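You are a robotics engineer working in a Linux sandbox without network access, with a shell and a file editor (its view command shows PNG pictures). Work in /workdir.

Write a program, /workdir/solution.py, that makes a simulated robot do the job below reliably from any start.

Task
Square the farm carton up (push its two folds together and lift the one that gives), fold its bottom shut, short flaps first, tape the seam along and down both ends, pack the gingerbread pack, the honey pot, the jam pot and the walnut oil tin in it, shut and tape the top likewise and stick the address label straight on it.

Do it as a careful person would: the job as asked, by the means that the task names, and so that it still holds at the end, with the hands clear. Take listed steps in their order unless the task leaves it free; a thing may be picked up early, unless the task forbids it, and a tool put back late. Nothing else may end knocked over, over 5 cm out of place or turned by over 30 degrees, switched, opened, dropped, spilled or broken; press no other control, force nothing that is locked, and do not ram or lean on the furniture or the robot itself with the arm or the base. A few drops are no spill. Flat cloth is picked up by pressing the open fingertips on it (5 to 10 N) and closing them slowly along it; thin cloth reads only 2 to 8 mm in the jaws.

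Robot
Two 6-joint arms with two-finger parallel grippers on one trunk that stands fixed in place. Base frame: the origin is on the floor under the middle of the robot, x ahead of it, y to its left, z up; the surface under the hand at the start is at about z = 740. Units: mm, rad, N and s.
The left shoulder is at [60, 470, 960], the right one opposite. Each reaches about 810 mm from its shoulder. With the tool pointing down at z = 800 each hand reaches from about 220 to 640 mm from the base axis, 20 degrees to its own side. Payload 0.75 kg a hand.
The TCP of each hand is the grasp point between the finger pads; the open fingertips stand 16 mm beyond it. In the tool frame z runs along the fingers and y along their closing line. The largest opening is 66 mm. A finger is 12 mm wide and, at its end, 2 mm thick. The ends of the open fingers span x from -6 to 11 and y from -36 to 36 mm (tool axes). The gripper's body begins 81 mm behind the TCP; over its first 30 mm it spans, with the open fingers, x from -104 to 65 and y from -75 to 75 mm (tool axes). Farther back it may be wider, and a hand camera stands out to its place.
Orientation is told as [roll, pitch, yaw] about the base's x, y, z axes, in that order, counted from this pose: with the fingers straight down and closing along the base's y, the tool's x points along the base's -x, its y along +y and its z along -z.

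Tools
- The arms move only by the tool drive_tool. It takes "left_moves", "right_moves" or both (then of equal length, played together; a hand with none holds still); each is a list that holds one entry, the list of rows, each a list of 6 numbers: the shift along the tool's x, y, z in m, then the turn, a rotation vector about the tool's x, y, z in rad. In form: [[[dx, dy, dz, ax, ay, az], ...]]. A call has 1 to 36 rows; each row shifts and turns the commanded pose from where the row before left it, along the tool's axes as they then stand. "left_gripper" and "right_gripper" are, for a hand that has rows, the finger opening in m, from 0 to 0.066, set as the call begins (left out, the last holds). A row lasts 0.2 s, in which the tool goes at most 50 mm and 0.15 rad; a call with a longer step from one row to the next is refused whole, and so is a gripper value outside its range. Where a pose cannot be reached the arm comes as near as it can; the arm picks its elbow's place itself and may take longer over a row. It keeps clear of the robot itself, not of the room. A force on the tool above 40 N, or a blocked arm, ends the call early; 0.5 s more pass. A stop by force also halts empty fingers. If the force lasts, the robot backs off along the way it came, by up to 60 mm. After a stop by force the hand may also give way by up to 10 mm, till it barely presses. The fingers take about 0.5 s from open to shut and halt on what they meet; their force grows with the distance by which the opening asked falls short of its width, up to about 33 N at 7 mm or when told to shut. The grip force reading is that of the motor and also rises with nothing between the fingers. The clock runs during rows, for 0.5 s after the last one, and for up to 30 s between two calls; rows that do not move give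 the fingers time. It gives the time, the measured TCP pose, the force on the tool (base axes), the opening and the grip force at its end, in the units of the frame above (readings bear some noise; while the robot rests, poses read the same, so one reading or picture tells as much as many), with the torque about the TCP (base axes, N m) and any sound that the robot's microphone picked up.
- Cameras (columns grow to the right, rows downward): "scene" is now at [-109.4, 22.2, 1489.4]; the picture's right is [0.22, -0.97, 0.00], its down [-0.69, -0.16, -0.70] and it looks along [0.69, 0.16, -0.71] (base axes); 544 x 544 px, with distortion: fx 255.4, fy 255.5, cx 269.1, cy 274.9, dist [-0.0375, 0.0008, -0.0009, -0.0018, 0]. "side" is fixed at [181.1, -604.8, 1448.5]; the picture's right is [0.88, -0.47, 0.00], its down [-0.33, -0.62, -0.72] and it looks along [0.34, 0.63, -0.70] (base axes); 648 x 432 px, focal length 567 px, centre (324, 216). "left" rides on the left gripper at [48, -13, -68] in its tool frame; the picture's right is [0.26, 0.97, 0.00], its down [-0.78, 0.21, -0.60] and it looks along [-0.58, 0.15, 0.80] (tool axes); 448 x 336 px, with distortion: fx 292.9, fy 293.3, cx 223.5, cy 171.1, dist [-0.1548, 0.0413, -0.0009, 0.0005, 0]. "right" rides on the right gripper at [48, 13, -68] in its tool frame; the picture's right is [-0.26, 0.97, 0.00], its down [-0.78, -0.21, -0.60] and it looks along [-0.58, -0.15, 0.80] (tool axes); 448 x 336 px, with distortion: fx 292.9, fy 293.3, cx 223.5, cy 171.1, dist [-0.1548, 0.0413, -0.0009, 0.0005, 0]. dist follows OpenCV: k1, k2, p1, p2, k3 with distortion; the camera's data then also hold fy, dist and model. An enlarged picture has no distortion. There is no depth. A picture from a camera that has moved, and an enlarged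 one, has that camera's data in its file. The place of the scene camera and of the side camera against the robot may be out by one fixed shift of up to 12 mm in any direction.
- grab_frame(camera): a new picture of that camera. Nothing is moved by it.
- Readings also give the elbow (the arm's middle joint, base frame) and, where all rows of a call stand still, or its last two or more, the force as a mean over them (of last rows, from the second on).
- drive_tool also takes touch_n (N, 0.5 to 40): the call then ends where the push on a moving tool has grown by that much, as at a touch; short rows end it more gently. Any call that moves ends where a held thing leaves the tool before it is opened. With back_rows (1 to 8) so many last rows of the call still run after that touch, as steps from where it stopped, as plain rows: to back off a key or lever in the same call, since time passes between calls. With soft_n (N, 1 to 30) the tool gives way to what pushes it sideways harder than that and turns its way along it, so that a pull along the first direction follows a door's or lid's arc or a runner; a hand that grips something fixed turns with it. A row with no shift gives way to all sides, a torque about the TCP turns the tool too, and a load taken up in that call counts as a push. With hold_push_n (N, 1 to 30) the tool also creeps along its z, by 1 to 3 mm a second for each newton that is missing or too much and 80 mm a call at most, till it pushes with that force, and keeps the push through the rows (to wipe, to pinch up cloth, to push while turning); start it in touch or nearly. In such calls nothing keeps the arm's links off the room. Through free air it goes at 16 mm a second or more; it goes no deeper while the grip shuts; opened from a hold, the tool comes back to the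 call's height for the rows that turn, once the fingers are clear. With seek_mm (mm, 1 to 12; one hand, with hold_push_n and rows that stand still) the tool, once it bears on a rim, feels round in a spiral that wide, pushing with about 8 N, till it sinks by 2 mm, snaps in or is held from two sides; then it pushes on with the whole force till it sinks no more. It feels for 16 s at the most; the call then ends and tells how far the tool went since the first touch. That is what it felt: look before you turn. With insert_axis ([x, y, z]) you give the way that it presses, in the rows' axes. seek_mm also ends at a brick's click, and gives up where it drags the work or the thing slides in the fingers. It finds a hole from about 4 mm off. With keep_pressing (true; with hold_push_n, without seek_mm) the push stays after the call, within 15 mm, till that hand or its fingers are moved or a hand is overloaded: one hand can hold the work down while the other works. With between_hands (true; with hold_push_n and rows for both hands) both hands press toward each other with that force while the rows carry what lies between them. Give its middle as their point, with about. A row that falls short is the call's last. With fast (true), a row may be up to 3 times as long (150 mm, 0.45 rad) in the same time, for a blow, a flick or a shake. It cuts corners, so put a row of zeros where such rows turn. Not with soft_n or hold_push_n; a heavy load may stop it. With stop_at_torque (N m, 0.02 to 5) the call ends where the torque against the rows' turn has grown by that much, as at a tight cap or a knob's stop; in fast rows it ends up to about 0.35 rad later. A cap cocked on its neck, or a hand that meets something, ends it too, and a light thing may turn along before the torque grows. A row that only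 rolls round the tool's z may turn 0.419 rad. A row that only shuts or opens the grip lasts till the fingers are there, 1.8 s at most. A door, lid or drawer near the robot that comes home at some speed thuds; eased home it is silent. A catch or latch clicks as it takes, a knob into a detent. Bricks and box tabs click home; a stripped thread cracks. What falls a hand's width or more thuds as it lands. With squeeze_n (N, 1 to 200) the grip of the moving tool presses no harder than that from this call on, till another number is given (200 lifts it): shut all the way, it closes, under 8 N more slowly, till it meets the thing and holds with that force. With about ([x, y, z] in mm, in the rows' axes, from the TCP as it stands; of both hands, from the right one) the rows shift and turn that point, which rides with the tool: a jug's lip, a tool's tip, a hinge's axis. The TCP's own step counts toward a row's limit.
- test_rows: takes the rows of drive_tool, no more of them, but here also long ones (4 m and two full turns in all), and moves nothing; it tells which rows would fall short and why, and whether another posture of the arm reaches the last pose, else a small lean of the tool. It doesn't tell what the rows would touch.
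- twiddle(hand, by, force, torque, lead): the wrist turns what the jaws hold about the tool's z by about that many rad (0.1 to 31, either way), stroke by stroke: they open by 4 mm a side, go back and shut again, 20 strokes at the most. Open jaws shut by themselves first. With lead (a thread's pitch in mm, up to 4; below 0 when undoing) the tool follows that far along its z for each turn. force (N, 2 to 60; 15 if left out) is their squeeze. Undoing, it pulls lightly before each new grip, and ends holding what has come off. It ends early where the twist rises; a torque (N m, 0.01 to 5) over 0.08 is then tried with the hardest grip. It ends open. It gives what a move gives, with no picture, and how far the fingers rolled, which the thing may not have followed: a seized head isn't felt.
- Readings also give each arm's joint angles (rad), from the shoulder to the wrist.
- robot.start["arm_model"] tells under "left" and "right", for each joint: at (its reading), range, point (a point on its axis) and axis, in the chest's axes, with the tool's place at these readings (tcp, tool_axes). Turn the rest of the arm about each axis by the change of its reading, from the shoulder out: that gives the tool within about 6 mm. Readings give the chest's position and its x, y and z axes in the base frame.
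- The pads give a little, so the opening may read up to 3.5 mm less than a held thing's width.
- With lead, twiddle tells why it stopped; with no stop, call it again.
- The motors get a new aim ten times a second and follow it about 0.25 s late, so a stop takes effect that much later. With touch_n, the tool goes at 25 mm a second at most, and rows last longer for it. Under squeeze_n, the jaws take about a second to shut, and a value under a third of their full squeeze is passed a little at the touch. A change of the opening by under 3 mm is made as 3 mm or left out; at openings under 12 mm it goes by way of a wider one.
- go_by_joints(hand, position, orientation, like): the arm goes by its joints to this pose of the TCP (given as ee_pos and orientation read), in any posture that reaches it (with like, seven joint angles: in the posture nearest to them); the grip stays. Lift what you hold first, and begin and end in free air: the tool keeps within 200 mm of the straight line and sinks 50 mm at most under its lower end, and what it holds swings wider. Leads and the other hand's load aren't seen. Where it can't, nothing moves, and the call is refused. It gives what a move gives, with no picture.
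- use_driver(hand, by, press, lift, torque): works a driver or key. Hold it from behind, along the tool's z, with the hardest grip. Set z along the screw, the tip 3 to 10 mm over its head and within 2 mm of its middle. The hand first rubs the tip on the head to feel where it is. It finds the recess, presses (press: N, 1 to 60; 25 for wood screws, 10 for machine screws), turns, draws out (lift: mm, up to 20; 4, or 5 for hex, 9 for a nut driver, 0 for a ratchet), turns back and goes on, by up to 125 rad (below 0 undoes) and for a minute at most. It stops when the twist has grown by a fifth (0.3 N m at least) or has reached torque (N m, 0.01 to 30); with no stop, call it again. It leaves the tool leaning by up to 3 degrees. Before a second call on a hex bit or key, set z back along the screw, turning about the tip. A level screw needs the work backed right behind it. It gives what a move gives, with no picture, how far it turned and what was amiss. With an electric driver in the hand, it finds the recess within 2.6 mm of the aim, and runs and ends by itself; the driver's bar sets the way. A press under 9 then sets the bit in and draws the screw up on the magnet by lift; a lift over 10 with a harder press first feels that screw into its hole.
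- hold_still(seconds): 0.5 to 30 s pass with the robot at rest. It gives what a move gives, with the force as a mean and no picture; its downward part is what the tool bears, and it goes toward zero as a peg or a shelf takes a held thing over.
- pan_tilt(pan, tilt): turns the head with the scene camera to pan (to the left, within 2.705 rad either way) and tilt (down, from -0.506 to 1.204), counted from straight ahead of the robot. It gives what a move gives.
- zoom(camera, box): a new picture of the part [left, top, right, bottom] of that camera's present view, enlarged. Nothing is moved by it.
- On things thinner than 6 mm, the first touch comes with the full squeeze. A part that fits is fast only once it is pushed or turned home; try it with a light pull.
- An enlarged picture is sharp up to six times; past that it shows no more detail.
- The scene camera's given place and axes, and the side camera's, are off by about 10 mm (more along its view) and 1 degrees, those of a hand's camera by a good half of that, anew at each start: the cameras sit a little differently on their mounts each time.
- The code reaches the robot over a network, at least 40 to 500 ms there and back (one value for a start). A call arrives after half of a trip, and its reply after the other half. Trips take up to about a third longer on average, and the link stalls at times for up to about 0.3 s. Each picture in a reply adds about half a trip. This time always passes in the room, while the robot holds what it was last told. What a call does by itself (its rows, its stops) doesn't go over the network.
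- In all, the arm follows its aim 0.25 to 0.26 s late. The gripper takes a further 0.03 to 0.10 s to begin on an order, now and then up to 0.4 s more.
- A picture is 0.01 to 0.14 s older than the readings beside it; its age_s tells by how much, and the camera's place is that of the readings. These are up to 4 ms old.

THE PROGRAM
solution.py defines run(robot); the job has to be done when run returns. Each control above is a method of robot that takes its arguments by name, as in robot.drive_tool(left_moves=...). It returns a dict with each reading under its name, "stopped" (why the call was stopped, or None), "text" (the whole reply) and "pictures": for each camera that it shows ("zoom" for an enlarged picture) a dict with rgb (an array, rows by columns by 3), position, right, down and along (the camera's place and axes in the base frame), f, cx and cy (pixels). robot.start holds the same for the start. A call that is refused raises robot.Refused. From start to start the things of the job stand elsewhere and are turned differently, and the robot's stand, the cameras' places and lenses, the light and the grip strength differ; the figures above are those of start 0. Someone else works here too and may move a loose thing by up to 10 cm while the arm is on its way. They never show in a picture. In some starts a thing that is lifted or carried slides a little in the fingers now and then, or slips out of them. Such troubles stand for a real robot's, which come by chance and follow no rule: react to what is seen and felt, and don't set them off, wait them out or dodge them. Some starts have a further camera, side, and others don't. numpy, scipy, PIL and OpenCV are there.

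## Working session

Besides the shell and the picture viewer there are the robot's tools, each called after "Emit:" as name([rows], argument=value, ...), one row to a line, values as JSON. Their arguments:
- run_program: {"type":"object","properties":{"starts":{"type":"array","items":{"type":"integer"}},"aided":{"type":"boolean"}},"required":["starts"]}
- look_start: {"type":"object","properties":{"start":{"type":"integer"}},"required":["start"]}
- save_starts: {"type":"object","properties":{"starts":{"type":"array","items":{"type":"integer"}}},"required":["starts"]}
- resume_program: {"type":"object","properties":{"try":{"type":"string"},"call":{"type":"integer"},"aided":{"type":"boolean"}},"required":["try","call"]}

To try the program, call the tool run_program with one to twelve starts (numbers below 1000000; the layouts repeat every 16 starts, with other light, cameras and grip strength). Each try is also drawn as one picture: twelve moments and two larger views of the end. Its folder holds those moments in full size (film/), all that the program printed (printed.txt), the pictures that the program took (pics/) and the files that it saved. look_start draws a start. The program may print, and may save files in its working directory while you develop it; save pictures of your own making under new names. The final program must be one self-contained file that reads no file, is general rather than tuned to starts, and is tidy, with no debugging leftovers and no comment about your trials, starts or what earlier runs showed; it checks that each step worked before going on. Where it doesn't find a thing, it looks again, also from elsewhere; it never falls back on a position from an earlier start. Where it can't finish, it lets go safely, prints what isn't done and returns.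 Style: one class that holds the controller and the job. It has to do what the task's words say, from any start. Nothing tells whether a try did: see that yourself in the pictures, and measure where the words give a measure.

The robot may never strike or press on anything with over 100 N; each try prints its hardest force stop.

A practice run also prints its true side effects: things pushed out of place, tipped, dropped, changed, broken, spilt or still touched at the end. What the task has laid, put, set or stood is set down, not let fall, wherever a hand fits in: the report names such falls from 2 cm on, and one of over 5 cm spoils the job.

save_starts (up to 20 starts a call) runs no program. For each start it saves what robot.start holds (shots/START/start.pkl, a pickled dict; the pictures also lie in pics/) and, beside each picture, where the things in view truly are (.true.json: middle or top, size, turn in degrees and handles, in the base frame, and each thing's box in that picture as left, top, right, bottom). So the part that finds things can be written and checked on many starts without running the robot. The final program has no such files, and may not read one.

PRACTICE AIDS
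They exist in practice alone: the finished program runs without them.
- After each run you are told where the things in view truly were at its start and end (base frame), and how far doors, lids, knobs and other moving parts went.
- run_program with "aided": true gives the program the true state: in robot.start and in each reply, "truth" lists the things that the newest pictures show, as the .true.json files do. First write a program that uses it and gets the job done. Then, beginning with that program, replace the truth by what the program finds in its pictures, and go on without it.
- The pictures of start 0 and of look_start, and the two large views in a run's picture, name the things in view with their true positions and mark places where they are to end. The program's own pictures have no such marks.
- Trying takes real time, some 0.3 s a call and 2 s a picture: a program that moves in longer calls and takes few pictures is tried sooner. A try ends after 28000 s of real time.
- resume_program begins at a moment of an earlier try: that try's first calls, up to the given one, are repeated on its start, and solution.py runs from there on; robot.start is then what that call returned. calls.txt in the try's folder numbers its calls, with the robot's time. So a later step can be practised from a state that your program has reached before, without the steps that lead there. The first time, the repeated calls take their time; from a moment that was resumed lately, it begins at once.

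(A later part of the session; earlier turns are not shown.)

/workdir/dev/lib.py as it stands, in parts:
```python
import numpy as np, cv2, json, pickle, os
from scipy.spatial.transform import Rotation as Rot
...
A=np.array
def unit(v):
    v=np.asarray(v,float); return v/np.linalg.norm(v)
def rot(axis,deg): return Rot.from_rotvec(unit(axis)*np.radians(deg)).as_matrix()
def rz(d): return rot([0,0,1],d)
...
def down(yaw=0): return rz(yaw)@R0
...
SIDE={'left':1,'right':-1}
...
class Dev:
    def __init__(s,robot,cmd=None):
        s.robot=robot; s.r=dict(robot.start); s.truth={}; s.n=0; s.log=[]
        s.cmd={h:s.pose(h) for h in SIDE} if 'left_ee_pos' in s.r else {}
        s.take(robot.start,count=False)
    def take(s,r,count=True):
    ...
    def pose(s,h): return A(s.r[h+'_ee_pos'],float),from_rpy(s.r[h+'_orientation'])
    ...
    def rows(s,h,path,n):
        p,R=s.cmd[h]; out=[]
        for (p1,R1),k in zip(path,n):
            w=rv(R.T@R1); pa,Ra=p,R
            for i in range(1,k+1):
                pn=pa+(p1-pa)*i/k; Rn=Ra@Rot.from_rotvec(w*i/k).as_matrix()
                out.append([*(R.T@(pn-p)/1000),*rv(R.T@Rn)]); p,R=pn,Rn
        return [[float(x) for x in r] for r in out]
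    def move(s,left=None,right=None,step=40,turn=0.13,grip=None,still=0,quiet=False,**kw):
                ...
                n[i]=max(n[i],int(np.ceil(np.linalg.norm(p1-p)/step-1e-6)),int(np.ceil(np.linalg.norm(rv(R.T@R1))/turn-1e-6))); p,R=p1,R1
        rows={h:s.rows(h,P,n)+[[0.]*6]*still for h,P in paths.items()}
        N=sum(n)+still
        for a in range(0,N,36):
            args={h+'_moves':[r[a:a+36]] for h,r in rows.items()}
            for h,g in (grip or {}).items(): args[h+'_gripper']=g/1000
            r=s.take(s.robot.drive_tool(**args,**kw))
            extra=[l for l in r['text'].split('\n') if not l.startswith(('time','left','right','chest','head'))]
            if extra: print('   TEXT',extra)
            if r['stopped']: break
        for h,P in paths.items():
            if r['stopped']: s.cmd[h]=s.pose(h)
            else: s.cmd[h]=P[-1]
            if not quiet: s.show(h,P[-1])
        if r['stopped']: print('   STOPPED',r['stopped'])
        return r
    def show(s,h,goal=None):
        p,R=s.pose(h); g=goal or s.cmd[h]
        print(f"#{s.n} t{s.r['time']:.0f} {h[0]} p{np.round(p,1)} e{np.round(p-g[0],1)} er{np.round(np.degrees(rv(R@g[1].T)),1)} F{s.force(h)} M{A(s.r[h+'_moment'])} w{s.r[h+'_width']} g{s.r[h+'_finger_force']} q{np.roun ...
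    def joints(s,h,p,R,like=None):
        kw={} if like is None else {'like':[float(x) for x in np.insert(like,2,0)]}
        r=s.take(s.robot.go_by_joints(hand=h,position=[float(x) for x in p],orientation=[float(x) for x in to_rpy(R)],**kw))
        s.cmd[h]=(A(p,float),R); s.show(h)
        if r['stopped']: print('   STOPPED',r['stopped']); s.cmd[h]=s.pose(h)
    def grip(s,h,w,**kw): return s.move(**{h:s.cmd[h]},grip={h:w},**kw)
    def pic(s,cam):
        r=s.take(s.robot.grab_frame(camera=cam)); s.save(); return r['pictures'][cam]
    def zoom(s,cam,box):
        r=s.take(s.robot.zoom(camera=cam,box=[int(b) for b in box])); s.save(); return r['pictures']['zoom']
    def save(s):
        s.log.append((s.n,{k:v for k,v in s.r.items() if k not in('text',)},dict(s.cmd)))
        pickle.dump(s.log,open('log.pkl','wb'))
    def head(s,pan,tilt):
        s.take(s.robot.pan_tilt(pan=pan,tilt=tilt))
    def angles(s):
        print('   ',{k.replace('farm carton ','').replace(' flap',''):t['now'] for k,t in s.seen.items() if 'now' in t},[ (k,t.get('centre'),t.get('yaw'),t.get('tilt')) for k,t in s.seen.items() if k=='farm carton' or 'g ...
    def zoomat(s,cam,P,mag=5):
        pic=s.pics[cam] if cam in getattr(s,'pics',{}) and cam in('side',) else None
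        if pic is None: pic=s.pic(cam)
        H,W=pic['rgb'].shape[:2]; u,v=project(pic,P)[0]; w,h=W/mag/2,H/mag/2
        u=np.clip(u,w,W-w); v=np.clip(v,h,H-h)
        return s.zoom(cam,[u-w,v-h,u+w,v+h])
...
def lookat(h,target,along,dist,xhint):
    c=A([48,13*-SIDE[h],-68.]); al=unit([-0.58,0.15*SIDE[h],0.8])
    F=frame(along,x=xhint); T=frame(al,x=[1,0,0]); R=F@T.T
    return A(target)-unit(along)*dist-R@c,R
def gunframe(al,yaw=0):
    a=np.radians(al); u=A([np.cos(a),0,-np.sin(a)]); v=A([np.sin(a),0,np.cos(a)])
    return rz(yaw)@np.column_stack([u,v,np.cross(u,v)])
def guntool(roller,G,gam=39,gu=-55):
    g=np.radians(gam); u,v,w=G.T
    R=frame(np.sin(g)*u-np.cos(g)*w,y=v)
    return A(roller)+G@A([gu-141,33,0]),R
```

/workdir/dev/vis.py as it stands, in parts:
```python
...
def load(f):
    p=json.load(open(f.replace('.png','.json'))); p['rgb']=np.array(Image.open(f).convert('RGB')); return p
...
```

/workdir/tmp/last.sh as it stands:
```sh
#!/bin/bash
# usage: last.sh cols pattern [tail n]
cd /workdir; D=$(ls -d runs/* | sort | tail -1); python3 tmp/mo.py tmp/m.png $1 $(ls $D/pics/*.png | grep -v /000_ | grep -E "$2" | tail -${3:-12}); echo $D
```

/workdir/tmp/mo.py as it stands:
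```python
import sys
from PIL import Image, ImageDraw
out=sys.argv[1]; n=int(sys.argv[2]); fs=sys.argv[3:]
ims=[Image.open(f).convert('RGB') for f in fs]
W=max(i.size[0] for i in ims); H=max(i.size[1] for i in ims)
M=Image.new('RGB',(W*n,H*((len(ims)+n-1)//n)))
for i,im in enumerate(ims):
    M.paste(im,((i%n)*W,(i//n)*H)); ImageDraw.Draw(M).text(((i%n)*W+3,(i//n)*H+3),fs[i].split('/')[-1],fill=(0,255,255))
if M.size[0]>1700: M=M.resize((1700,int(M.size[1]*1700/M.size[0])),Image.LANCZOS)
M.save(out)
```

Emit:
run_program(starts=[8], aided=true)

```text
start 8: the program ran to its end; ended at 32 s after 19 calls; force stops 0; side effects: fp gun is still touched; picture: runs/005_start8/film.png
truly, at the start (base frame, mm): farm carton middle [450.0, -40.0, 742.0], turned -90.0 degrees; gingerbread pack middle [372.0, 336.0, 761.0], turned 129.0 degrees; farm carton inside top [400.0, -40.0, 823.0], turned -90.0 degrees; honey pot middle [328.0, -372.0, 769.0], turned -177.0 degrees; jam pot middle [514.0, -386.0, 769.0], turned -32.0 degrees; walnut oil tin middle [431.0, 117.0, 774.0], turned 152.0 degrees; address label middle [548.0, 200.0, 815.0], turned -90.0 degrees; farm carton left bottom flap middle [358.0, -10.0, 748.0], turned to 0.0 degrees (shut 90.0, open 0.0); farm carton front bottom flap middle [354.0, -40.0, 742.0], turned to 0.0 degrees (shut 90.0, open 0.0); farm carton left wall middle [450.0, -10.0, 748.0], turned to 2.0 degrees (shut 90.0, open 0.0); farm carton back bottom flap middle [354.0, -200.0, 751.0], turned to 0.0 degrees (shut 90.0, open 0.0); farm carton right bottom flap middle [358.0, -230.0, 745.0], turned to -0.0 degrees (shut 90.0, open 0.0); farm carton back wall middle [450.0, -200.0, 751.0], turned to 178.0 degrees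 (shut 90.0, open 0.0); farm carton right wall middle [450.0, -230.0, 745.0], turned to 2.0 degrees (shut 90.0, open 0.0); farm carton left top flap middle [542.0, -10.0, 748.0], turned to 0.0 degrees (shut 90.0, open 0.0); label feeder middle [581.0, 200.0, 777.0], turned -90.0 degrees
truly, at the end (base frame, mm): farm carton middle [450.0, -40.0, 742.0], turned -90.0 degrees; gingerbread pack middle [372.0, 336.0, 761.0], turned 129.0 degrees; farm carton inside top [400.0, -40.0, 823.0], turned -90.0 degrees; honey pot middle [328.0, -372.0, 769.0], turned -177.0 degrees; jam pot middle [514.0, -386.0, 769.0], turned -32.0 degrees; walnut oil tin middle [431.0, 117.0, 774.0], turned 152.0 degrees; address label middle [548.0, 200.0, 815.0], turned -90.0 degrees; red tape gun middle [360.0, -216.0, 898.0], turned -6.0 degrees; farm carton left wall middle [450.0, -10.0, 748.0], turned to 2.0 degrees (shut 90.0, open 0.0); farm carton left top flap middle [542.0, -10.0, 748.0], turned to 0.0 degrees (shut 90.0, open 0.0); farm carton left bottom flap middle [358.0, -10.0, 748.0], turned to 0.0 degrees (shut 90.0, open 0.0); farm carton front top flap middle [546.0, -40.0, 742.0], turned to -0.0 degrees (shut 90.0, open 0.0); farm carton front bottom flap middle [354.0, -40.0, 742.0], turned to -0.0 degrees (shut 90.0, open 0.0); farm carton back bottom flap middle [354.0, -200.0, 751.0], turned to 0.0 degrees (shut 90.0, open 0.0); farm carton right bottom flap middle [358.0, -230.0, 745.0], turned to 0.0 degrees (shut 90.0, open 0.0); farm carton back wall middle [450.0, -200.0, 751.0], turned to 178.0 degrees (shut 90.0, open 0.0)
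truly, parts that move: farm carton left bottom flap turns from 90 (shut) to 0 (open) degrees: 0 at the start, 0 to 0 on the way, 0 at the end; farm carton front bottom flap turns from 90 (shut) to 0 (open) degrees: 0 at the start, 0 to 0 on the way, -0 at the end; farm carton left wall turns from 90 (shut) to 0 (open) degrees: 2 at the start, 2 to 2 on the way, 2 at the end; farm carton back bottom flap turns from 90 (shut) to 0 (open) degrees: 0 at the start, 0 to 0 on the way, 0 at the end; farm carton right bottom flap turns from 90 (shut) to 0 (open) degrees: -0 at the start, -0 to -0 on the way, 0 at the end; farm carton back wall turns from 90 (shut) to 0 (open) degrees: 178 at the start, 178 to 178 on the way, 178 at the end; farm carton right wall turns from 90 (shut) to 0 (open) degrees: 2 at the start, 2 to 2 on the way, 2 at the end; farm carton left top flap turns from 90 (shut) to 0 (open) degrees: 0 at the start, 0 to 0 on the way, 0 at the end
t bottom': 0.0, 'front top': 0.0, 'front bottom': 0.0, 'back bottom': 0.0, 'back wall': 178.0, 'right bottom': -0.0, 'right wall': 2.0} [('red tape gun', [460.0, -216.0, 918.0], -4.0, 87)]
   TEXT ["stopped in row 12 (right hand): the force on the tool changed by as much as was asked; the commanded pose now lies on the row's line, as far along as the tool got"]
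#10 t24 r p[ 399.3 -198.1  895.5] e[ 0.9  1.9 16. ] er[-1.1 -2.2  1.2] F[ 1.   0.7 -5.6] M[ 0.19 -0.61  0.1 ] w21.8 g26.2 q[ 0.46  0.25  2.44  2.44  0.83 -0.81]
   STOPPED stopped in row 12 (right hand): the force on the tool changed by as much as was asked; the commanded pose now lies on the row's line, as far along as the tool got
    {'left wall': 2.0, 'left top': 0.0, 'left bottom': 0.0, 'back bottom': 0.0, 'back wall': 178.0, 'front top': 0.0, 'right bottom': -0.0, 'right wall': 2.0, 'front bottom': -0.0} [('red tape gun', [462.0, -212.0, 878.0], -4.0, 86)]
#12 t26 r p[ 401.  -198.2  895.4] e[ 1.7 -0.1  7.9] er[ 0.7 -0.1 -0.7] F[-1.1 -1.2  5. ] M[-0.27 -0.08 -0.09] w21.8 g26.0 q[ 0.46  0.26  2.44  2.46  0.85 -0.82]
    {'left wall': 2.0, 'left top': 0.0, 'left bottom': 0.0, 'back wall': 178.0, 'back bottom': 0.0, 'front top': 0.0, 'right bottom': -0.0, 'right wall': 2.0, 'front bottom': -0.0} [('red tape gun', [463.0, -213.0, 878.0], -4.0, 87)]
#14 t29 r p[ 303.8 -195.4  892. ] e[4.5 2.7 4.5] er[-0.  -0.5 -0.4] F[ 7.   3.7 -5.1] M[-0.25 -0.45  0.  ] w22.0 g25.6 q[ 0.71  0.13  2.72  2.82  0.94 -1.03]
    {'left wall': 2.0, 'left top': 0.0, 'back bottom': 0.0, 'left bottom': 0.0, 'front top': 0.0, 'right bottom': 0.0, 'front bottom': -0.0, 'back wall': 178.0, 'right wall': 2.0} [('red tape gun', [367.0, -211.0, 876.0], -5.0, 85)]
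#16 t31 r p[ 298.5 -200.3  920. ] e[-0.8 -2.2 -7.5] er[-0.2  2.6 -1.1] F[  0.9   0.9 -15. ] M[ 0.28  0.16 -0.01] w21.8 g26.2 q[ 0.7  -0.06  2.72  2.74  0.73 -0.89]
    {'left wall': 2.0, 'left top': 0.0, 'left bottom': 0.0, 'front top': -0.0, 'front bottom': -0.0, 'back bottom': 0.0, 'right bottom': 0.0, 'back wall': 178.0, 'right wall': 2.0} [('red tape gun', [360.0, -216.0, 898.0], -6.0, 85)]
dict_keys(['farm carton', 'gingerbread pack', 'farm carton inside', 'honey pot', 'jam pot', 'walnut oil tin', 'address label', 'red tape gun', 'farm carton left wall', 'farm carton left top flap', 'farm carton left bottom flap', 'farm carton front top flap', 'farm carton front bottom flap', 'farm carton back bottom flap', 'farm carton right bottom flap', 'farm carton back wall'])
```

```bash
/workdir/tmp/last.sh 3 'right|zoom|left'
```

```text
runs/005_start8
```

View /workdir/tmp/m.png

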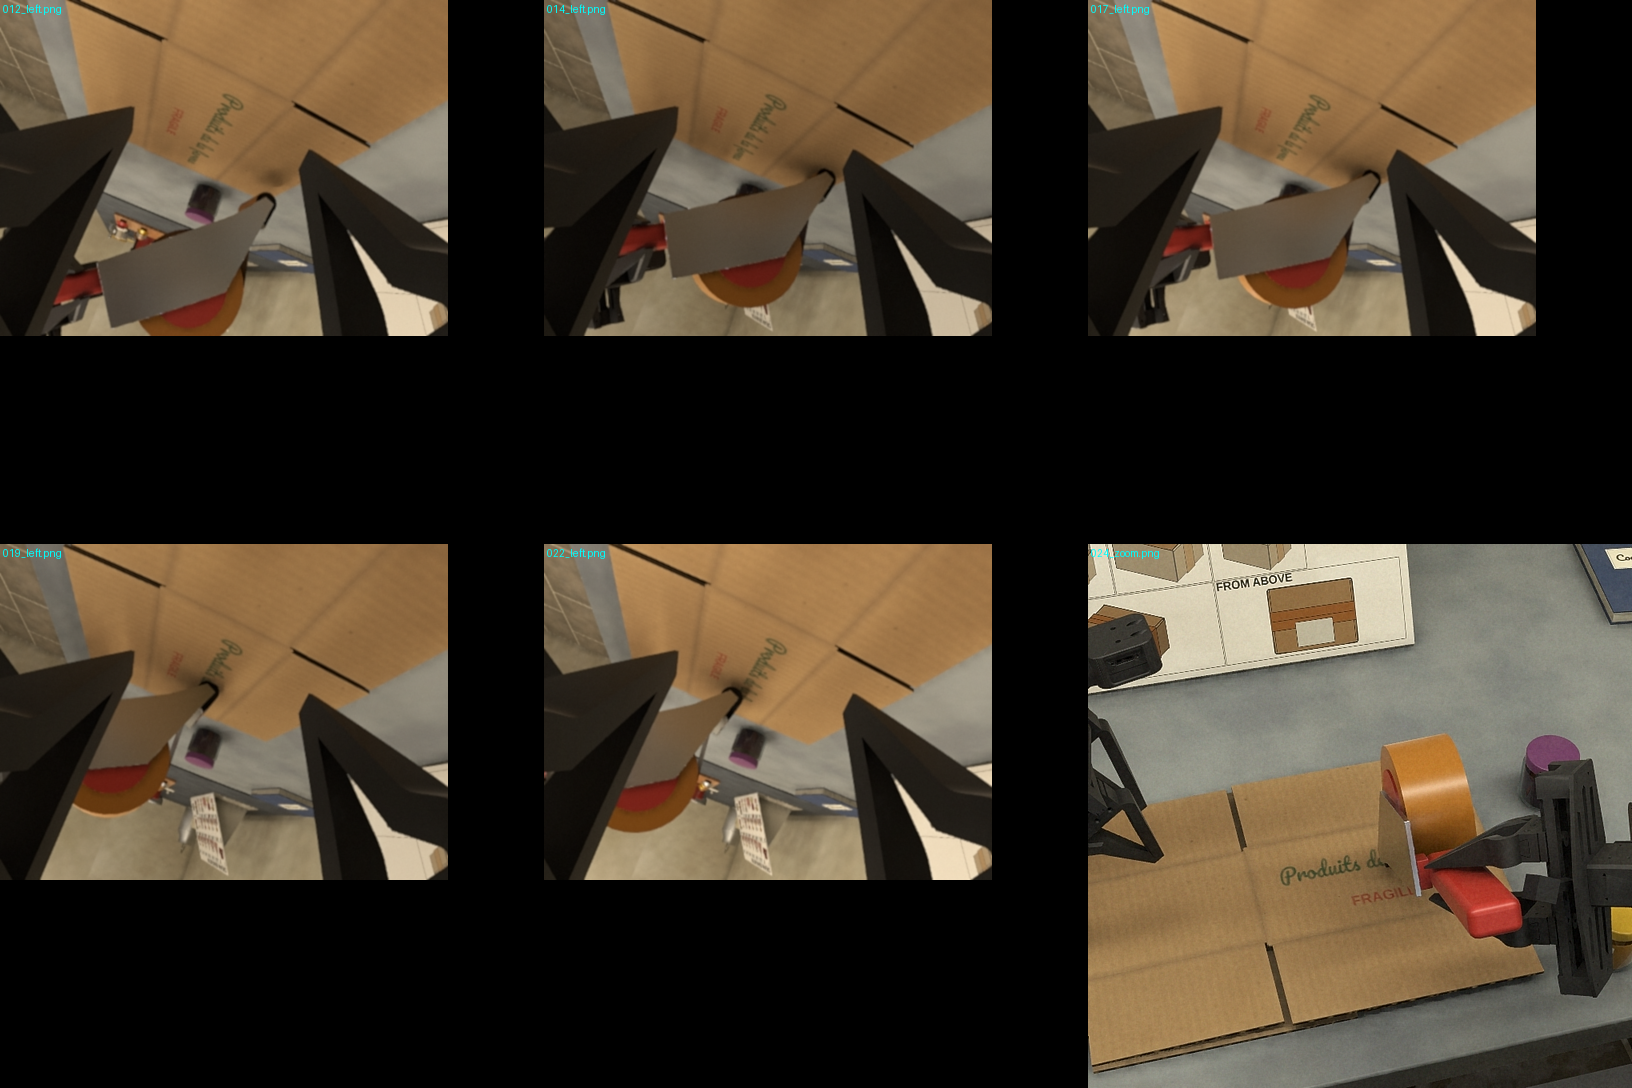

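```bash
cd /workdir; cat runs/005_start8/calls.txt | tr '\n' ';'; python3 - <<'E'
s=open('dev/lib.py').read()
s=s.replace("""    def __init__(s,robot,cmd=None):
        s.robot=robot; s.r=dict(robot.start); s.truth={}; s.n=0; s.log=[]
        s.cmd={h:s.pose(h) for h in SIDE} if 'left_ee_pos' in s.r else {}
""","""    def __init__(s,robot,src=None,call=0):
        s.robot=robot; s.r={k:v for k,v in robot.start.items() if k!='pictures'}; s.truth={}; s.n=0; s.log=[]
        if src:
            s.log=[l for l in pickle.load(open(f'/workdir/runs/{src}/log.pkl','rb')) if l[0]<=call]
            s.n=call; assert s.log[-1][0]==call; s.r=dict(s.log[-1][1]); s.cmd=dict(s.log[-1][2])
        else: s.cmd={h:s.pose(h) for h in SIDE}
""")
s=s.replace("""            if r['stopped']: s.cmd[h]=s.pose(h)
            else: s.cmd[h]=P[-1]
            if not quiet: s.show(h,P[-1])
""","""            if r['stopped']:
                m=re.search(r'row (\\d+)',r['stopped']); k=a+(int(m[1]) if m else len(rows[h][a:a+36])); p,R=s.cmd[h]; tr=[(p,R)]
                for w in rows[h][:k]:
                    p=p+R@A(w[:3])*1000; R=R@Rot.from_rotvec(w[3:]).as_matrix(); tr.append((p,R))
                e=tr[-1][0]-tr[-2][0]
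                if np.linalg.norm(e)>1e-6: e=unit(e); p=p+e*((s.pose(h)[0]-p)@e)
                s.cmd[h]=(p,R)
            else: s.cmd[h]=P[-1]
            if not quiet: s.show(h)
        s.save()
""")
s=s.replace("import numpy as np, cv2, json, pickle, os","import numpy as np, cv2, json, pickle, os, re")
s=s.replace("if extra: print('   TEXT',extra)","if extra and not r['stopped']: print('   TEXT',extra)")
s=s.replace("print('   STOPPED',r['stopped'])\n        return r","print('   STOPPED',r['stopped'][:150])\n        return r")
s=s.replace("s.take(s.robot.pan_tilt(pan=pan,tilt=tilt))","s.take(s.robot.pan_tilt(pan=pan,tilt=tilt)); s.save()")
s=s.replace("s.cmd[h]=(A(p,float),R); s.show(h)","s.cmd[h]=(A(p,float),R); s.show(h); s.save()")
s=s.replace("""    def angles(s):
""","""    def gun(s):
        t=s.seen.get('red tape gun'); print('    gun',t and (t['centre'],t['yaw'],t['tilt'],t['foot_top_z'],t.get('handles')),[(k,v) for k,v in s.seen.items() if 'tape' in k and 'gun' not in k])
    def angles(s):
""")
open('dev/lib.py','w').write(s)
E
dev/mk <<'E'
def run(robot):
    d=Dev(robot)
    d.head(-0.25,0.9)
    G=rz(5); g0=A([469,-513,769.])
    hp=g0+G@A([-55,-17,-5])
    d.move(left=(A([330,200,1000.]),down(0)),right=(hp+[0,0,120],down(5)),grip={'right':50},quiet=True)
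    d.move(right=hp,step=25,still=1,quiet=True)
    d.grip('right',0,still=4)
    d.move(right=d.cmd['right'][0]+[0,0,260],step=20,still=2)
    d.move(right=guntool([540,-200,900],gunframe(35)),still=2)
    d.move(right=guntool([540,-200,800],gunframe(35)),left=lookat('left',[490,-200,775],[0.2,-1,-0.45],300,[0,0,-1]),still=2)
    d.pic('left'); d.gun()
    for z in (765,750,735,720):
        d.move(right=guntool([540,-200,z],gunframe(35)),step=5,still=2)
        d.pic('left'); d.gun()
    d.move(right=d.cmd['right'][0]+[-80,0,0],step=10,still=2)
    d.pic('left'); d.gun()
    d.move(right=d.cmd['right'][0]+[0,0,80],step=10,still=2)
    d.pic('left'); d.gun()
E
```

```text
1 1.3 s pan_tilt;2 4.2 s drive_tool;3 6.2 s drive_tool;4 7.3 s drive_tool;5 9.3 s drive_tool;6 13.0 s drive_tool;7 16.8 s drive_tool;8 20.3 s drive_tool;9 20.5 s grab_frame;10 23.8 s drive_tool;11 24.0 s grab_frame;12 25.5 s drive_tool;13 25.7 s grab_frame;14 28.9 s drive_tool;15 29.2 s grab_frame;16 31.2 s drive_tool;17 31.5 s grab_frame;18 31.8 s grab_frame;19 32.2 s zoom;
```

Emit:
run_program(starts=[8], aided=true)

```text
start 8: the program ran to its end; ended at 35 s after 20 calls; force stops 0; side effects: fp gun is still touched; picture: runs/006_start8/film.png
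truly, at the start (base frame, mm): farm carton middle [450.0, -40.0, 742.0], turned -90.0 degrees; gingerbread pack middle [372.0, 336.0, 761.0], turned 129.0 degrees; farm carton inside top [400.0, -40.0, 823.0], turned -90.0 degrees; honey pot middle [328.0, -372.0, 769.0], turned -177.0 degrees; jam pot middle [514.0, -386.0, 769.0], turned -32.0 degrees; walnut oil tin middle [431.0, 117.0, 774.0], turned 152.0 degrees; address label middle [548.0, 200.0, 815.0], turned -90.0 degrees; farm carton left bottom flap middle [358.0, -10.0, 748.0], turned to 0.0 degrees (shut 90.0, open 0.0); farm carton front bottom flap middle [354.0, -40.0, 742.0], turned to 0.0 degrees (shut 90.0, open 0.0); farm carton left wall middle [450.0, -10.0, 748.0], turned to 2.0 degrees (shut 90.0, open 0.0); farm carton back bottom flap middle [354.0, -200.0, 751.0], turned to 0.0 degrees (shut 90.0, open 0.0); farm carton right bottom flap middle [358.0, -230.0, 745.0], turned to -0.0 degrees (shut 90.0, open 0.0); farm carton back wall middle [450.0, -200.0, 751.0], turned to 178.0 degrees (shut 90.0, open 0.0); farm carton right wall middle [450.0, -230.0, 745.0], turned to 2.0 degrees (shut 90.0, open 0.0); farm carton left top flap middle [542.0, -10.0, 748.0], turned to 0.0 degrees (shut 90.0, open 0.0); label feeder middle [581.0, 200.0, 777.0], turned -90.0 degrees
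truly, at the end (base frame, mm): gingerbread pack middle [372.0, 336.0, 761.0], turned 129.0 degrees; farm carton inside top [400.0, -40.0, 823.0], turned -90.0 degrees; honey pot middle [328.0, -372.0, 769.0], turned -177.0 degrees; jam pot middle [514.0, -386.0, 769.0], turned -32.0 degrees; walnut oil tin middle [431.0, 117.0, 774.0], turned 152.0 degrees; address label middle [548.0, 200.0, 815.0], turned -90.0 degrees; red tape gun middle [372.0, -224.0, 906.0], turned -16.0 degrees; farm carton left wall middle [450.0, -10.0, 748.0], turned to 2.0 degrees (shut 90.0, open 0.0); farm carton left top flap middle [542.0, -10.0, 748.0], turned to 0.0 degrees (shut 90.0, open 0.0); farm carton left bottom flap middle [358.0, -10.0, 748.0], turned to 0.0 degrees (shut 90.0, open 0.0); farm carton front top flap middle [546.0, -40.0, 742.0], turned to 0.0 degrees (shut 90.0, open 0.0); farm carton front bottom flap middle [354.0, -40.0, 742.0], turned to -0.0 degrees (shut 90.0, open 0.0); farm carton back bottom flap middle [354.0, -200.0, 751.0], turned to 0.0 degrees (shut 90.0, open 0.0); farm carton right bottom flap middle [358.0, -230.0, 745.0], turned to -0.0 degrees (shut 90.0, open 0.0); farm carton back wall middle [450.0, -200.0, 751.0], turned to 178.0 degrees (shut 90.0, open 0.0); farm carton right wall middle [450.0, -230.0, 745.0], turned to 2.0 degrees (shut 90.0, open 0.0)
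truly, parts that move: farm carton left bottom flap turns from 90 (shut) to 0 (open) degrees: 0 at the start, 0 to 0 on the way, 0 at the end; farm carton front bottom flap turns from 90 (shut) to 0 (open) degrees: 0 at the start, 0 to 0 on the way, -0 at the end; farm carton left wall turns from 90 (shut) to 0 (open) degrees: 2 at the start, 2 to 2 on the way, 2 at the end; farm carton back bottom flap turns from 90 (shut) to 0 (open) degrees: 0 at the start, 0 to 0 on the way, 0 at the end; farm carton right bottom flap turns from 90 (shut) to 0 (open) degrees: -0 at the start, -0 to -0 on the way, -0 at the end; farm carton back wall turns from 90 (shut) to 0 (open) degrees: 178 at the start, 178 to 178 on the way, 178 at the end; farm carton right wall turns from 90 (shut) to 0 (open) degrees: 2 at the start, 2 to 2 on the way, 2 at the end; farm carton left top flap turns from 90 (shut) to 0 (open) degrees: 0 at the start, 0 to 0 on the way, 0 at the end
#4 t8 r p[ 419.  -531.3  765.6] e[3.3 3.4 1.6] er[ 0.6 -0.6 -0.3] F[ 4.5 -1.6  8.8] M[ 0.11  0.37 -0.09] w22.0 g25.7 q[-0.18  0.44  2.05  0.02  0.64 -0.27]
#5 t12 r p[ 413.9 -533.6 1006.5] e[ -1.8   1.1 -17.5] er[1.4 2.5 0.1] F[  0.5   0.4 -10.9] M[-0.16  0.    0.  ] w21.8 g25.7 q[-0.19  0.05  1.7   0.02  1.45 -0.28]
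#6 t16 r p[ 399.4 -199.5 1036.5] e[ 1.   0.5 -3. ] er[ 0.6  1.1 -0.6] F[ 4.6  0.7 -1.7] M[0.13 0.32 0.27] w21.8 g26.1 q[ 0.45 -0.17  2.29  1.8   0.51  0.05]
#7 t19 l p[449.7  -6.5 865.7] e[-1.7 -0.5  4.6] er[ 0.  -0.1 -0.3] F[-7.1  6.2  1.6] M[ 0.19  0.08 -0.1 ] w66.1 g0.2 q[ 0.74  0.83  1.02  0.55  1.03 -0.92]
#7 t19 r p[ 399.3 -199.9  941. ] e[0.9 0.1 1.5] er[ 0.5  0.8 -0.7] F[1.  1.3 1.6] M[-0.27  0.46 -0.1 ] w21.8 g26.0 q[ 0.46  0.08  2.42  2.32  0.69 -0.57]
    gun ([459.0, -211.0, 920.0], -3.0, 89, [780.0, 1059.0], [[372.0, -208.0, 959.0]]) []
#9 t22 r p[ 399.8 -199.4  906.5] e[1.4 0.6 2. ] er[ 0.5  0.6 -0.7] F[1.1 0.  2.3] M[-0.23  0.34 -0.04] w21.8 g26.2 q[ 0.46  0.2   2.44  2.43  0.79 -0.72]
    gun ([460.0, -211.0, 885.0], -3.0, 88, [746.0, 1025.0], [[373.0, -208.0, 924.0]]) []
#11 t24 r p[ 400.4 -197.8  897.9] e[2.  2.2 8.4] er[ 0.1 -1.7  0.3] F[-0.5 -1.1  6.4] M[-0.28 -0.35 -0.09] w21.8 g26.1 q[ 0.46  0.25  2.44  2.46  0.84 -0.8 ]
    gun ([461.0, -209.0, 880.0], -2.0, 88, [746.0, 1014.0], [[373.0, -206.0, 914.0]]) []
#13 t26 r p[ 400.3 -197.3  885.3] e[ 1.9  2.7 10.8] er[-0.  -2.6  0.5] F[-1.4 -1.5  7.3] M[-0.2  -0.66 -0.03] w22.6 g25.7 q[ 0.46  0.3   2.44  2.49  0.89 -0.86]
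    gun ([462.0, -209.0, 872.0], -3.0, 87, [746.0, 999.0], [[370.0, -206.0, 899.0]]) []
#15 t28 r p[ 399.1 -196.9  869.5] e[ 0.7  3.1 10. ] er[-0.2 -2.7  0.8] F[-5.1 -1.8  8.6] M[-0.25 -0.76  0.04] w23.8 g25.7 q[ 0.46  0.36  2.44  2.52  0.94 -0.91]
    gun ([460.0, -209.0, 862.0], -4.0, 85, [745.0, 979.0], [[367.0, -204.0, 881.0]]) []
#17 t31 r p[ 323.1 -198.   860.5] e[4.7 2.  1. ] er[-0.7 -1.6  0.2] F[ 5.6  2.4 -5.4] M[-0.36 -0.58  0.03] w24.9 g26.0 q[ 0.64  0.31  2.67  2.77  1.05 -1.04]
    gun ([383.0, -215.0, 857.0], -11.0, 77, [743.0, 970.0], [[290.0, -200.0, 871.0]]) []
#19 t34 r p[ 314.9 -202.5  927.5] e[ -3.5  -2.5 -12. ] er[-0.7  2.3 -0.8] F[  0.2  -1.5 -13.5] M[0.35 0.18 0.03] w21.8 g25.9 q[ 0.64 -0.07  2.68  2.63  0.68 -0.77]
    gun ([372.0, -225.0, 906.0], -16.0, 81, [764.0, 1048.0], [[288.0, -204.0, 945.0]]) []
```

```bash
/workdir/tmp/last.sh 3 'right|zoom|left' 6; cat /workdir/runs/006*/printed.txt
```

```text
runs/006_start8
#4 t8 r p[ 419.  -531.3  765.6] e[3.3 3.4 1.6] er[ 0.6 -0.6 -0.3] F[ 4.5 -1.6  8.8] M[ 0.11  0.37 -0.09] w22.0 g25.7 q[-0.18  0.44  2.05  0.02  0.64 -0.27]
#5 t12 r p[ 413.9 -533.6 1006.5] e[ -1.8   1.1 -17.5] er[1.4 2.5 0.1] F[  0.5   0.4 -10.9] M[-0.16  0.    0.  ] w21.8 g25.7 q[-0.19  0.05  1.7   0.02  1.45 -0.28]
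#6 t16 r p[ 399.4 -199.5 1036.5] e[ 1.   0.5 -3. ] er[ 0.6  1.1 -0.6] F[ 4.6  0.7 -1.7] M[0.13 0.32 0.27] w21.8 g26.1 q[ 0.45 -0.17  2.29  1.8   0.51  0.05]
#7 t19 l p[449.7  -6.5 865.7] e[-1.7 -0.5  4.6] er[ 0.  -0.1 -0.3] F[-7.1  6.2  1.6] M[ 0.19  0.08 -0.1 ] w66.1 g0.2 q[ 0.74  0.83  1.02  0.55  1.03 -0.92]
#7 t19 r p[ 399.3 -199.9  941. ] e[0.9 0.1 1.5] er[ 0.5  0.8 -0.7] F[1.  1.3 1.6] M[-0.27  0.46 -0.1 ] w21.8 g26.0 q[ 0.46  0.08  2.42  2.32  0.69 -0.57]
    gun ([459.0, -211.0, 920.0], -3.0, 89, [780.0, 1059.0], [[372.0, -208.0, 959.0]]) []
#9 t22 r p[ 399.8 -199.4  906.5] e[1.4 0.6 2. ] er[ 0.5  0.6 -0.7] F[1.1 0.  2.3] M[-0.23  0.34 -0.04] w21.8 g26.2 q[ 0.46  0.2   2.44  2.43  0.79 -0.72]
    gun ([460.0, -211.0, 885.0], -3.0, 88, [746.0, 1025.0], [[373.0, -208.0, 924.0]]) []
#11 t24 r p[ 400.4 -197.8  897.9] e[2.  2.2 8.4] er[ 0.1 -1.7  0.3] F[-0.5 -1.1  6.4] M[-0.28 -0.35 -0.09] w21.8 g26.1 q[ 0.46  0.25  2.44  2.46  0.84 -0.8 ]
    gun ([461.0, -209.0, 880.0], -2.0, 88, [746.0, 1014.0], [[373.0, -206.0, 914.0]]) []
#13 t26 r p[ 400.3 -197.3  885.3] e[ 1.9  2.7 10.8] er[-0.  -2.6  0.5] F[-1.4 -1.5  7.3] M[-0.2  -0.66 -0.03] w22.6 g25.7 q[ 0.46  0.3   2.44  2.49  0.89 -0.86]
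    gun ([462.0, -209.0, 872.0], -3.0, 87, [746.0, 999.0], [[370.0, -206.0, 899.0]]) []
#15 t28 r p[ 399.1 -196.9  869.5] e[ 0.7  3.1 10. ] er[-0.2 -2.7  0.8] F[-5.1 -1.8  8.6] M[-0.25 -0.76  0.04] w23.8 g25.7 q[ 0.46  0.36  2.44  2.52  0.94 -0.91]
    gun ([460.0, -209.0, 862.0], -4.0, 85, [745.0, 979.0], [[367.0, -204.0, 881.0]]) []
#17 t31 r p[ 323.1 -198.   860.5] e[4.7 2.  1. ] er[-0.7 -1.6  0.2] F[ 5.6  2.4 -5.4] M[-0.36 -0.58  0.03] w24.9 g26.0 q[ 0.64  0.31  2.67  2.77  1.05 -1.04]
    gun ([383.0, -215.0, 857.0], -11.0, 77, [743.0, 970.0], [[290.0, -200.0, 871.0]]) []
#19 t34 r p[ 314.9 -202.5  927.5] e[ -3.5  -2.5 -12. ] er[-0.7  2.3 -0.8] F[  0.2  -1.5 -13.5] M[0.35 0.18 0.03] w21.8 g25.9 q[ 0.64 -0.07  2.68  2.63  0.68 -0.77]
    gun ([372.0, -225.0, 906.0], -16.0, 81, [764.0, 1048.0], [[288.0, -204.0, 945.0]]) []
```

View /workdir/tmp/m.png

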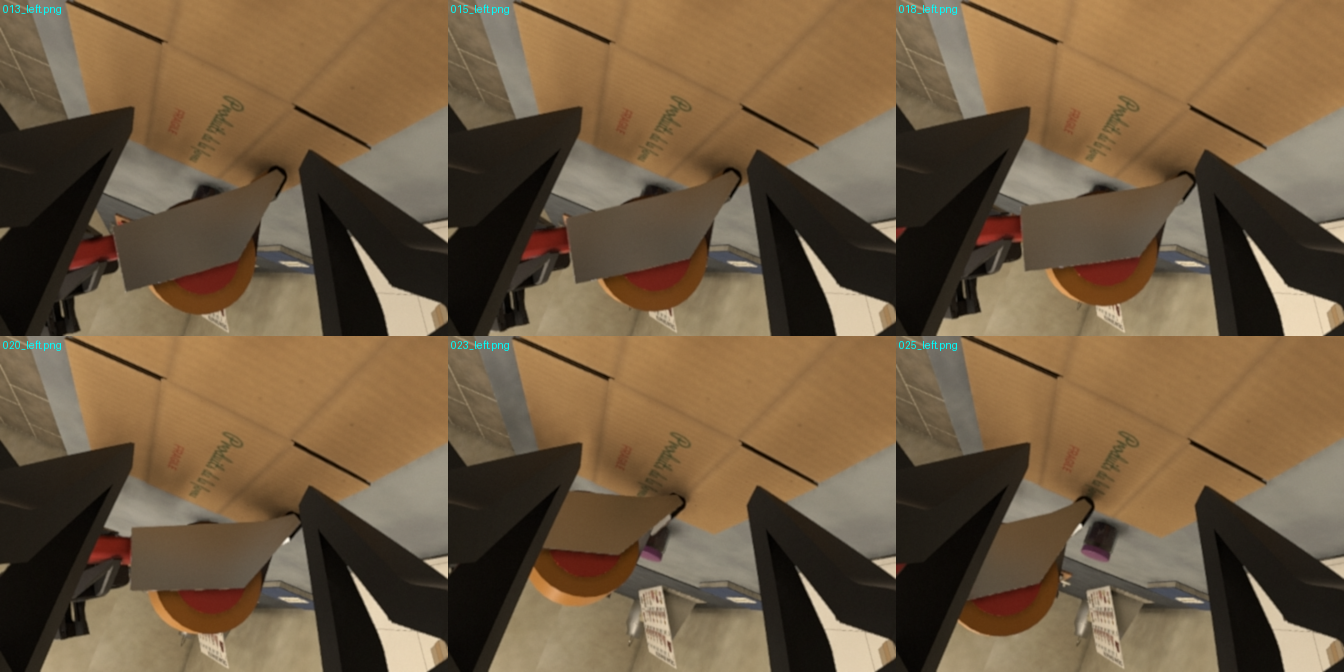

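```bash
cd /workdir; dev/mk <<'E'
def run(robot):
    d=Dev(robot,'006_start8',8)
    d.move(left=(A([400,250,1000.]),down(0)),quiet=True)
    d.move(right=guntool([440,-10,800],gunframe(80)),still=2)
    d.move(left=lookat('left',[430,-10,765],[-0.1,-1,-0.7],270,[0,0,-1]),still=2)
    d.pic('left'); d.gun()
    for z in (760,745,730):
        d.move(right=guntool([440,-10,z],gunframe(80)),step=5,still=2)
        d.pic('left'); d.gun()
    d.move(right=d.cmd['right'][0]+[-70,0,0],step=10,still=2)
    d.pic('left'); d.gun()
    d.move(right=d.cmd['right'][0]+[0,0,70],step=10,still=2)
    d.pic('left'); d.gun()
E
```

```text
(no output)
```

Emit:
resume_program(try="006_start8", call=8, aided=true)

```text
start 8: the program ran to its end; ended at 43 s after 14 calls; force stops 0; side effects: fp gun is still touched; picture: runs/007_start8/film.png
truly, at the start (base frame, mm): farm carton middle [450.0, -40.0, 742.0], turned -90.0 degrees; gingerbread pack middle [372.0, 336.0, 761.0], turned 129.0 degrees; farm carton inside top [400.0, -40.0, 823.0], turned -90.0 degrees; honey pot middle [328.0, -372.0, 769.0], turned -177.0 degrees; jam pot middle [514.0, -386.0, 769.0], turned -32.0 degrees; walnut oil tin middle [431.0, 117.0, 774.0], turned 152.0 degrees; address label middle [548.0, 200.0, 815.0], turned -90.0 degrees; farm carton left bottom flap middle [358.0, -10.0, 748.0], turned to 0.0 degrees (shut 90.0, open 0.0); farm carton front bottom flap middle [354.0, -40.0, 742.0], turned to 0.0 degrees (shut 90.0, open 0.0); farm carton left wall middle [450.0, -10.0, 748.0], turned to 2.0 degrees (shut 90.0, open 0.0); farm carton back bottom flap middle [354.0, -200.0, 751.0], turned to 0.0 degrees (shut 90.0, open 0.0); farm carton right bottom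 flap middle [358.0, -230.0, 745.0], turned to -0.0 degrees (shut 90.0, open 0.0); farm carton back wall middle [450.0, -200.0, 751.0], turned to 178.0 degrees (shut 90.0, open 0.0); farm carton right wall middle [450.0, -230.0, 745.0], turned to 2.0 degrees (shut 90.0, open 0.0); farm carton left top flap middle [542.0, -10.0, 748.0], turned to 0.0 degrees (shut 90.0, open 0.0); label feeder middle [581.0, 200.0, 777.0], turned -90.0 degrees
truly, at the end (base frame, mm): farm carton middle [450.0, -40.0, 742.0], turned -90.0 degrees; gingerbread pack middle [372.0, 336.0, 761.0], turned 129.0 degrees; farm carton inside top [400.0, -40.0, 823.0], turned -90.0 degrees; honey pot middle [328.0, -372.0, 769.0], turned -177.0 degrees; jam pot middle [514.0, -386.0, 769.0], turned -32.0 degrees; walnut oil tin middle [431.0, 117.0, 774.0], turned 152.0 degrees; address label middle [548.0, 200.0, 815.0], turned -90.0 degrees; red tape gun middle [397.0, -22.0, 920.0], turned -34.0 degrees; label feeder middle [581.0, 200.0, 777.0], turned -90.0 degrees; farm carton left wall middle [450.0, -10.0, 748.0], turned to 2.0 degrees (shut 90.0, open 0.0); farm carton left bottom flap middle [358.0, -10.0, 748.0], turned to 0.4 degrees (shut 90.0, open 0.0); farm carton left top flap middle [542.0, -10.0, 748.0], turned to 0.0 degrees (shut 90.0, open 0.0); farm carton front bottom flap middle [354.0, -40.0, 742.0], turned to 0.0 degrees (shut 90.0, open 0.0); farm carton front top flap middle [546.0, -40.0, 742.0], turned to 0.0 degrees (shut 90.0, open 0.0); farm carton back bottom flap middle [354.0, -200.0, 751.0], turned to 0.0 degrees (shut 90.0, open 0.0); farm carton back wall middle [450.0, -200.0, 751.0], turned to 178.0 degrees (shut 90.0, open 0.0)
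truly, parts that move: farm carton left bottom flap turns from 90 (shut) to 0 (open) degrees: 0 at the start, 0 to 0.4 on the way, 0.4 at the end; farm carton front bottom flap turns from 90 (shut) to 0 (open) degrees: 0 at the start, 0 to 0 on the way, 0 at the end; farm carton left wall turns from 90 (shut) to 0 (open) degrees: 2 at the start, 2 to 2 on the way, 2 at the end; farm carton back bottom flap turns from 90 (shut) to 0 (open) degrees: 0 at the start, 0 to 0 on the way, 0 at the end; farm carton right bottom flap turns from 90 (shut) to 0 (open) degrees: -0 at the start, -0 to -0 on the way, -0 at the end; farm carton back wall turns from 90 (shut) to 0 (open) degrees: 178 at the start, 178 to 178 on the way, 178 at the end; farm carton right wall turns from 90 (shut) to 0 (open) degrees: 2 at the start, 2 to 2 on the way, 2 at the end; farm carton left top flap turns from 90 (shut) to 0 (open) degrees: 0 at the start, 0 to 0 on the way, 0 at the end
#10 t25 r p[437.8 -14.  992.3] e[-0.7 -4.  -6.5] er[-0.7  0.7 -0.4] F[-11.1  -9.1  -5.9] M[ 0.12  0.06 -0.16] w21.8 g25.7 q[0.7  0.44 1.43 0.88 0.74 1.7 ]
#11 t29 l p[445.7 144.  874. ] e[0.2 1.7 3.7] er[-0.1 -0.2  0.3] F[-10.1   6.4  -0.8] M[-0.01 -0.17  0.07] w66.1 g0.1 q[ 0.55  0.62  1.32  0.41  1.24 -1.29]
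    gun ([468.0, -19.0, 939.0], -3.0, 89, [777.0, 1102.0], [[434.0, -18.0, 1028.0]]) []
#13 t32 r p[439.4  -9.5 964.7] e[0.9 0.5 5.9] er[ 0.1 -0.  -0.2] F[0.5 0.5 4.7] M[-0.27  0.32  0.24] w21.8 g26.2 q[0.71 0.48 1.47 0.97 0.68 1.57]
    gun ([471.0, -15.0, 911.0], 2.0, 90, [748.0, 1074.0], [[436.0, -15.0, 1000.0]]) []
#15 t34 r p[440.4  -6.9 964.1] e[ 1.9  3.1 20.3] er[ 1.6 -0.6 -0.5] F[ 3.   2.1 11.6] M[-0.26  0.32  0.25] w21.8 g26.1 q[0.71 0.48 1.48 1.03 0.66 1.52]
    gun ([472.0, -12.0, 911.0], 1.0, 90, [748.0, 1074.0], [[437.0, -13.0, 999.0]]) []
#17 t36 r p[440.1  -2.6 963.1] e[ 1.6  7.4 34.3] er[ 3.1 -1.  -0.8] F[ 1.8  3.6 17.8] M[-0.1   0.4   0.26] w21.8 g26.3 q[0.71 0.49 1.49 1.08 0.64 1.47]
    gun ([472.0, -10.0, 911.0], -5.0, 89, [747.0, 1074.0], [[436.0, -8.0, 999.0]]) []
#19 t39 r p[375.7  -4.5 953.2] e[ 7.2  5.5 24.4] er[ 1.8 -4.1  1.2] F[ 8.6  6.8 13.3] M[ 0.36 -0.99  0.34] w24.6 g26.3 q[0.82 0.36 1.74 1.21 0.5  1.3 ]
    gun ([420.0, -11.0, 911.0], -5.0, 86, [744.0, 1078.0], [[362.0, -8.0, 987.0]]) []
#21 t42 r p[368.1 -11.8 969.5] e[ -0.4  -1.8 -29.3] er[-2.6  2.1 -0.5] F[ -0.1   0.  -11.1] M[ 0.12 -0.02 -0.25] w21.8 g26.1 q[0.82 0.32 1.68 0.92 0.6  1.69]
    gun ([397.0, -22.0, 920.0], -34.0, 84, [756.0, 1084.0], [[364.0, -11.0, 1008.0]]) []
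```

```bash
/workdir/tmp/last.sh 3 'right|zoom|left' 6; cat /workdir/runs/007*/calls.txt | tr '\n' ';'
```

```text
runs/007_start8
1 1.3 s pan_tilt;2 4.3 s drive_tool;3 6.2 s drive_tool;4 8.1 s drive_tool;5 11.9 s drive_tool;6 15.6 s drive_tool;7 19.2 s drive_tool;8 19.4 s grab_frame;9 22.7 s drive_tool;10 25.2 s drive_tool;11 29.2 s drive_tool;12 29.4 s grab_frame;13 32.2 s drive_tool;14 32.5 s grab_frame;15 34.3 s drive_tool;16 34.5 s grab_frame;17 36.5 s drive_tool;18 36.7 s grab_frame;19 39.4 s drive_tool;20 39.6 s grab_frame;21 42.3 s drive_tool;22 42.5 s grab_frame;
```

View /workdir/tmp/m.png

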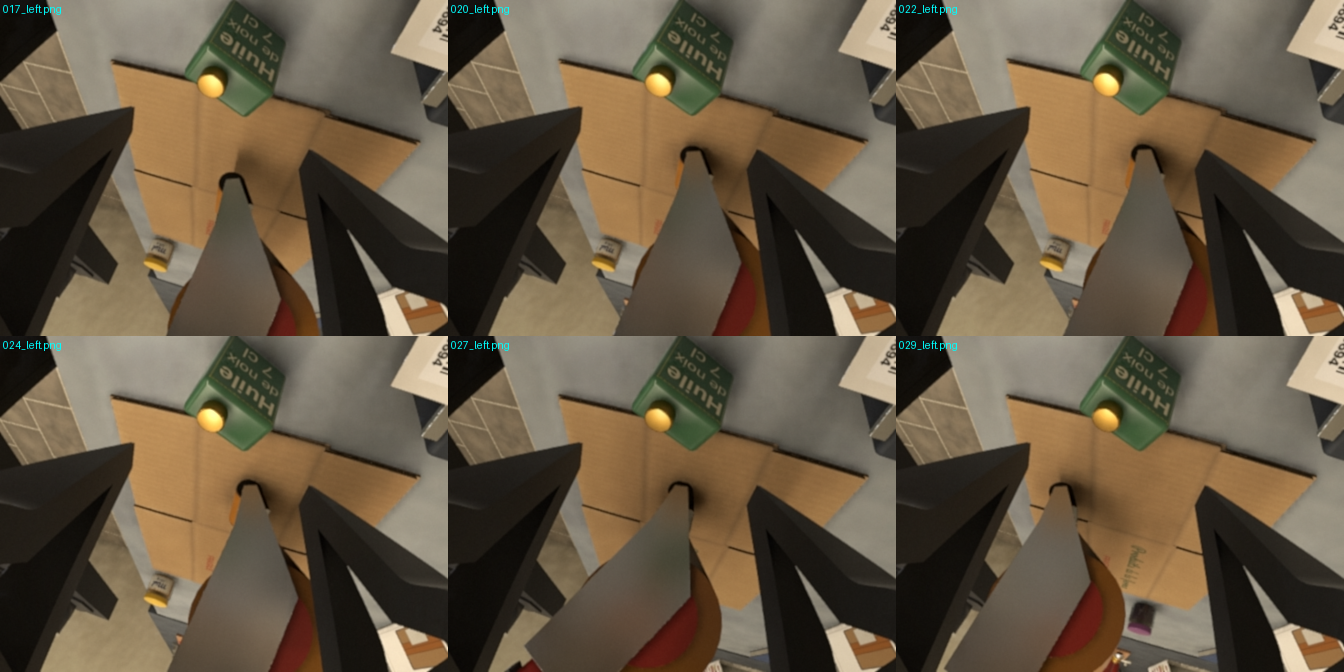

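```bash
cd /workdir; dev/mk <<'E'
def run(robot):
    d=Dev(robot)
    d.head(-0.1,0.9)
    x=400
    RL=rot([1,0,0],-30)@down(90); RR=rot([1,0,0],10)@down(90)
    tip=lambda p,R:(A(p,float)-R[:,2]*16,R)
    d.move(left=tip([x,90,860],RL),right=tip([x,-332,860],RR))
    d.move(left=tip([x,90,765],RL),right=tip([x,-332,765],RR),step=20,still=1)
    d.move(left=tip([x,90,738],RL),right=tip([x,-332,738],RR),step=10,still=2)
    d.pic('right'); d.angles()
    d.move(left=tip([x,72,738],RL),right=tip([x,-310,738],RR),step=5,still=2)
    d.pic('right'); d.angles()
    d.move(left=tip([x,66,738],RL),right=tip([x,-295,738],RR),step=5,still=2)
    d.zoomat('scene',[x,-120,800],3); d.angles()
    for th in (15,35,60,80,95):
        a=np.radians(th); r=160-(18 if th<40 else 8)
        d.move(right=tip([x,-150-r*np.cos(a)-8*np.sin(a),740+r*np.sin(a)-12*np.cos(a)],RR),step=10,still=1)
        d.zoom('scene',[180,190,380,350]); d.angles()
    d.move(right=d.cmd['right'][0]+[0,-80,20],step=10,still=2)
    d.zoom('scene',[180,190,380,350]); d.angles()
E
```

```text
(no output)
```

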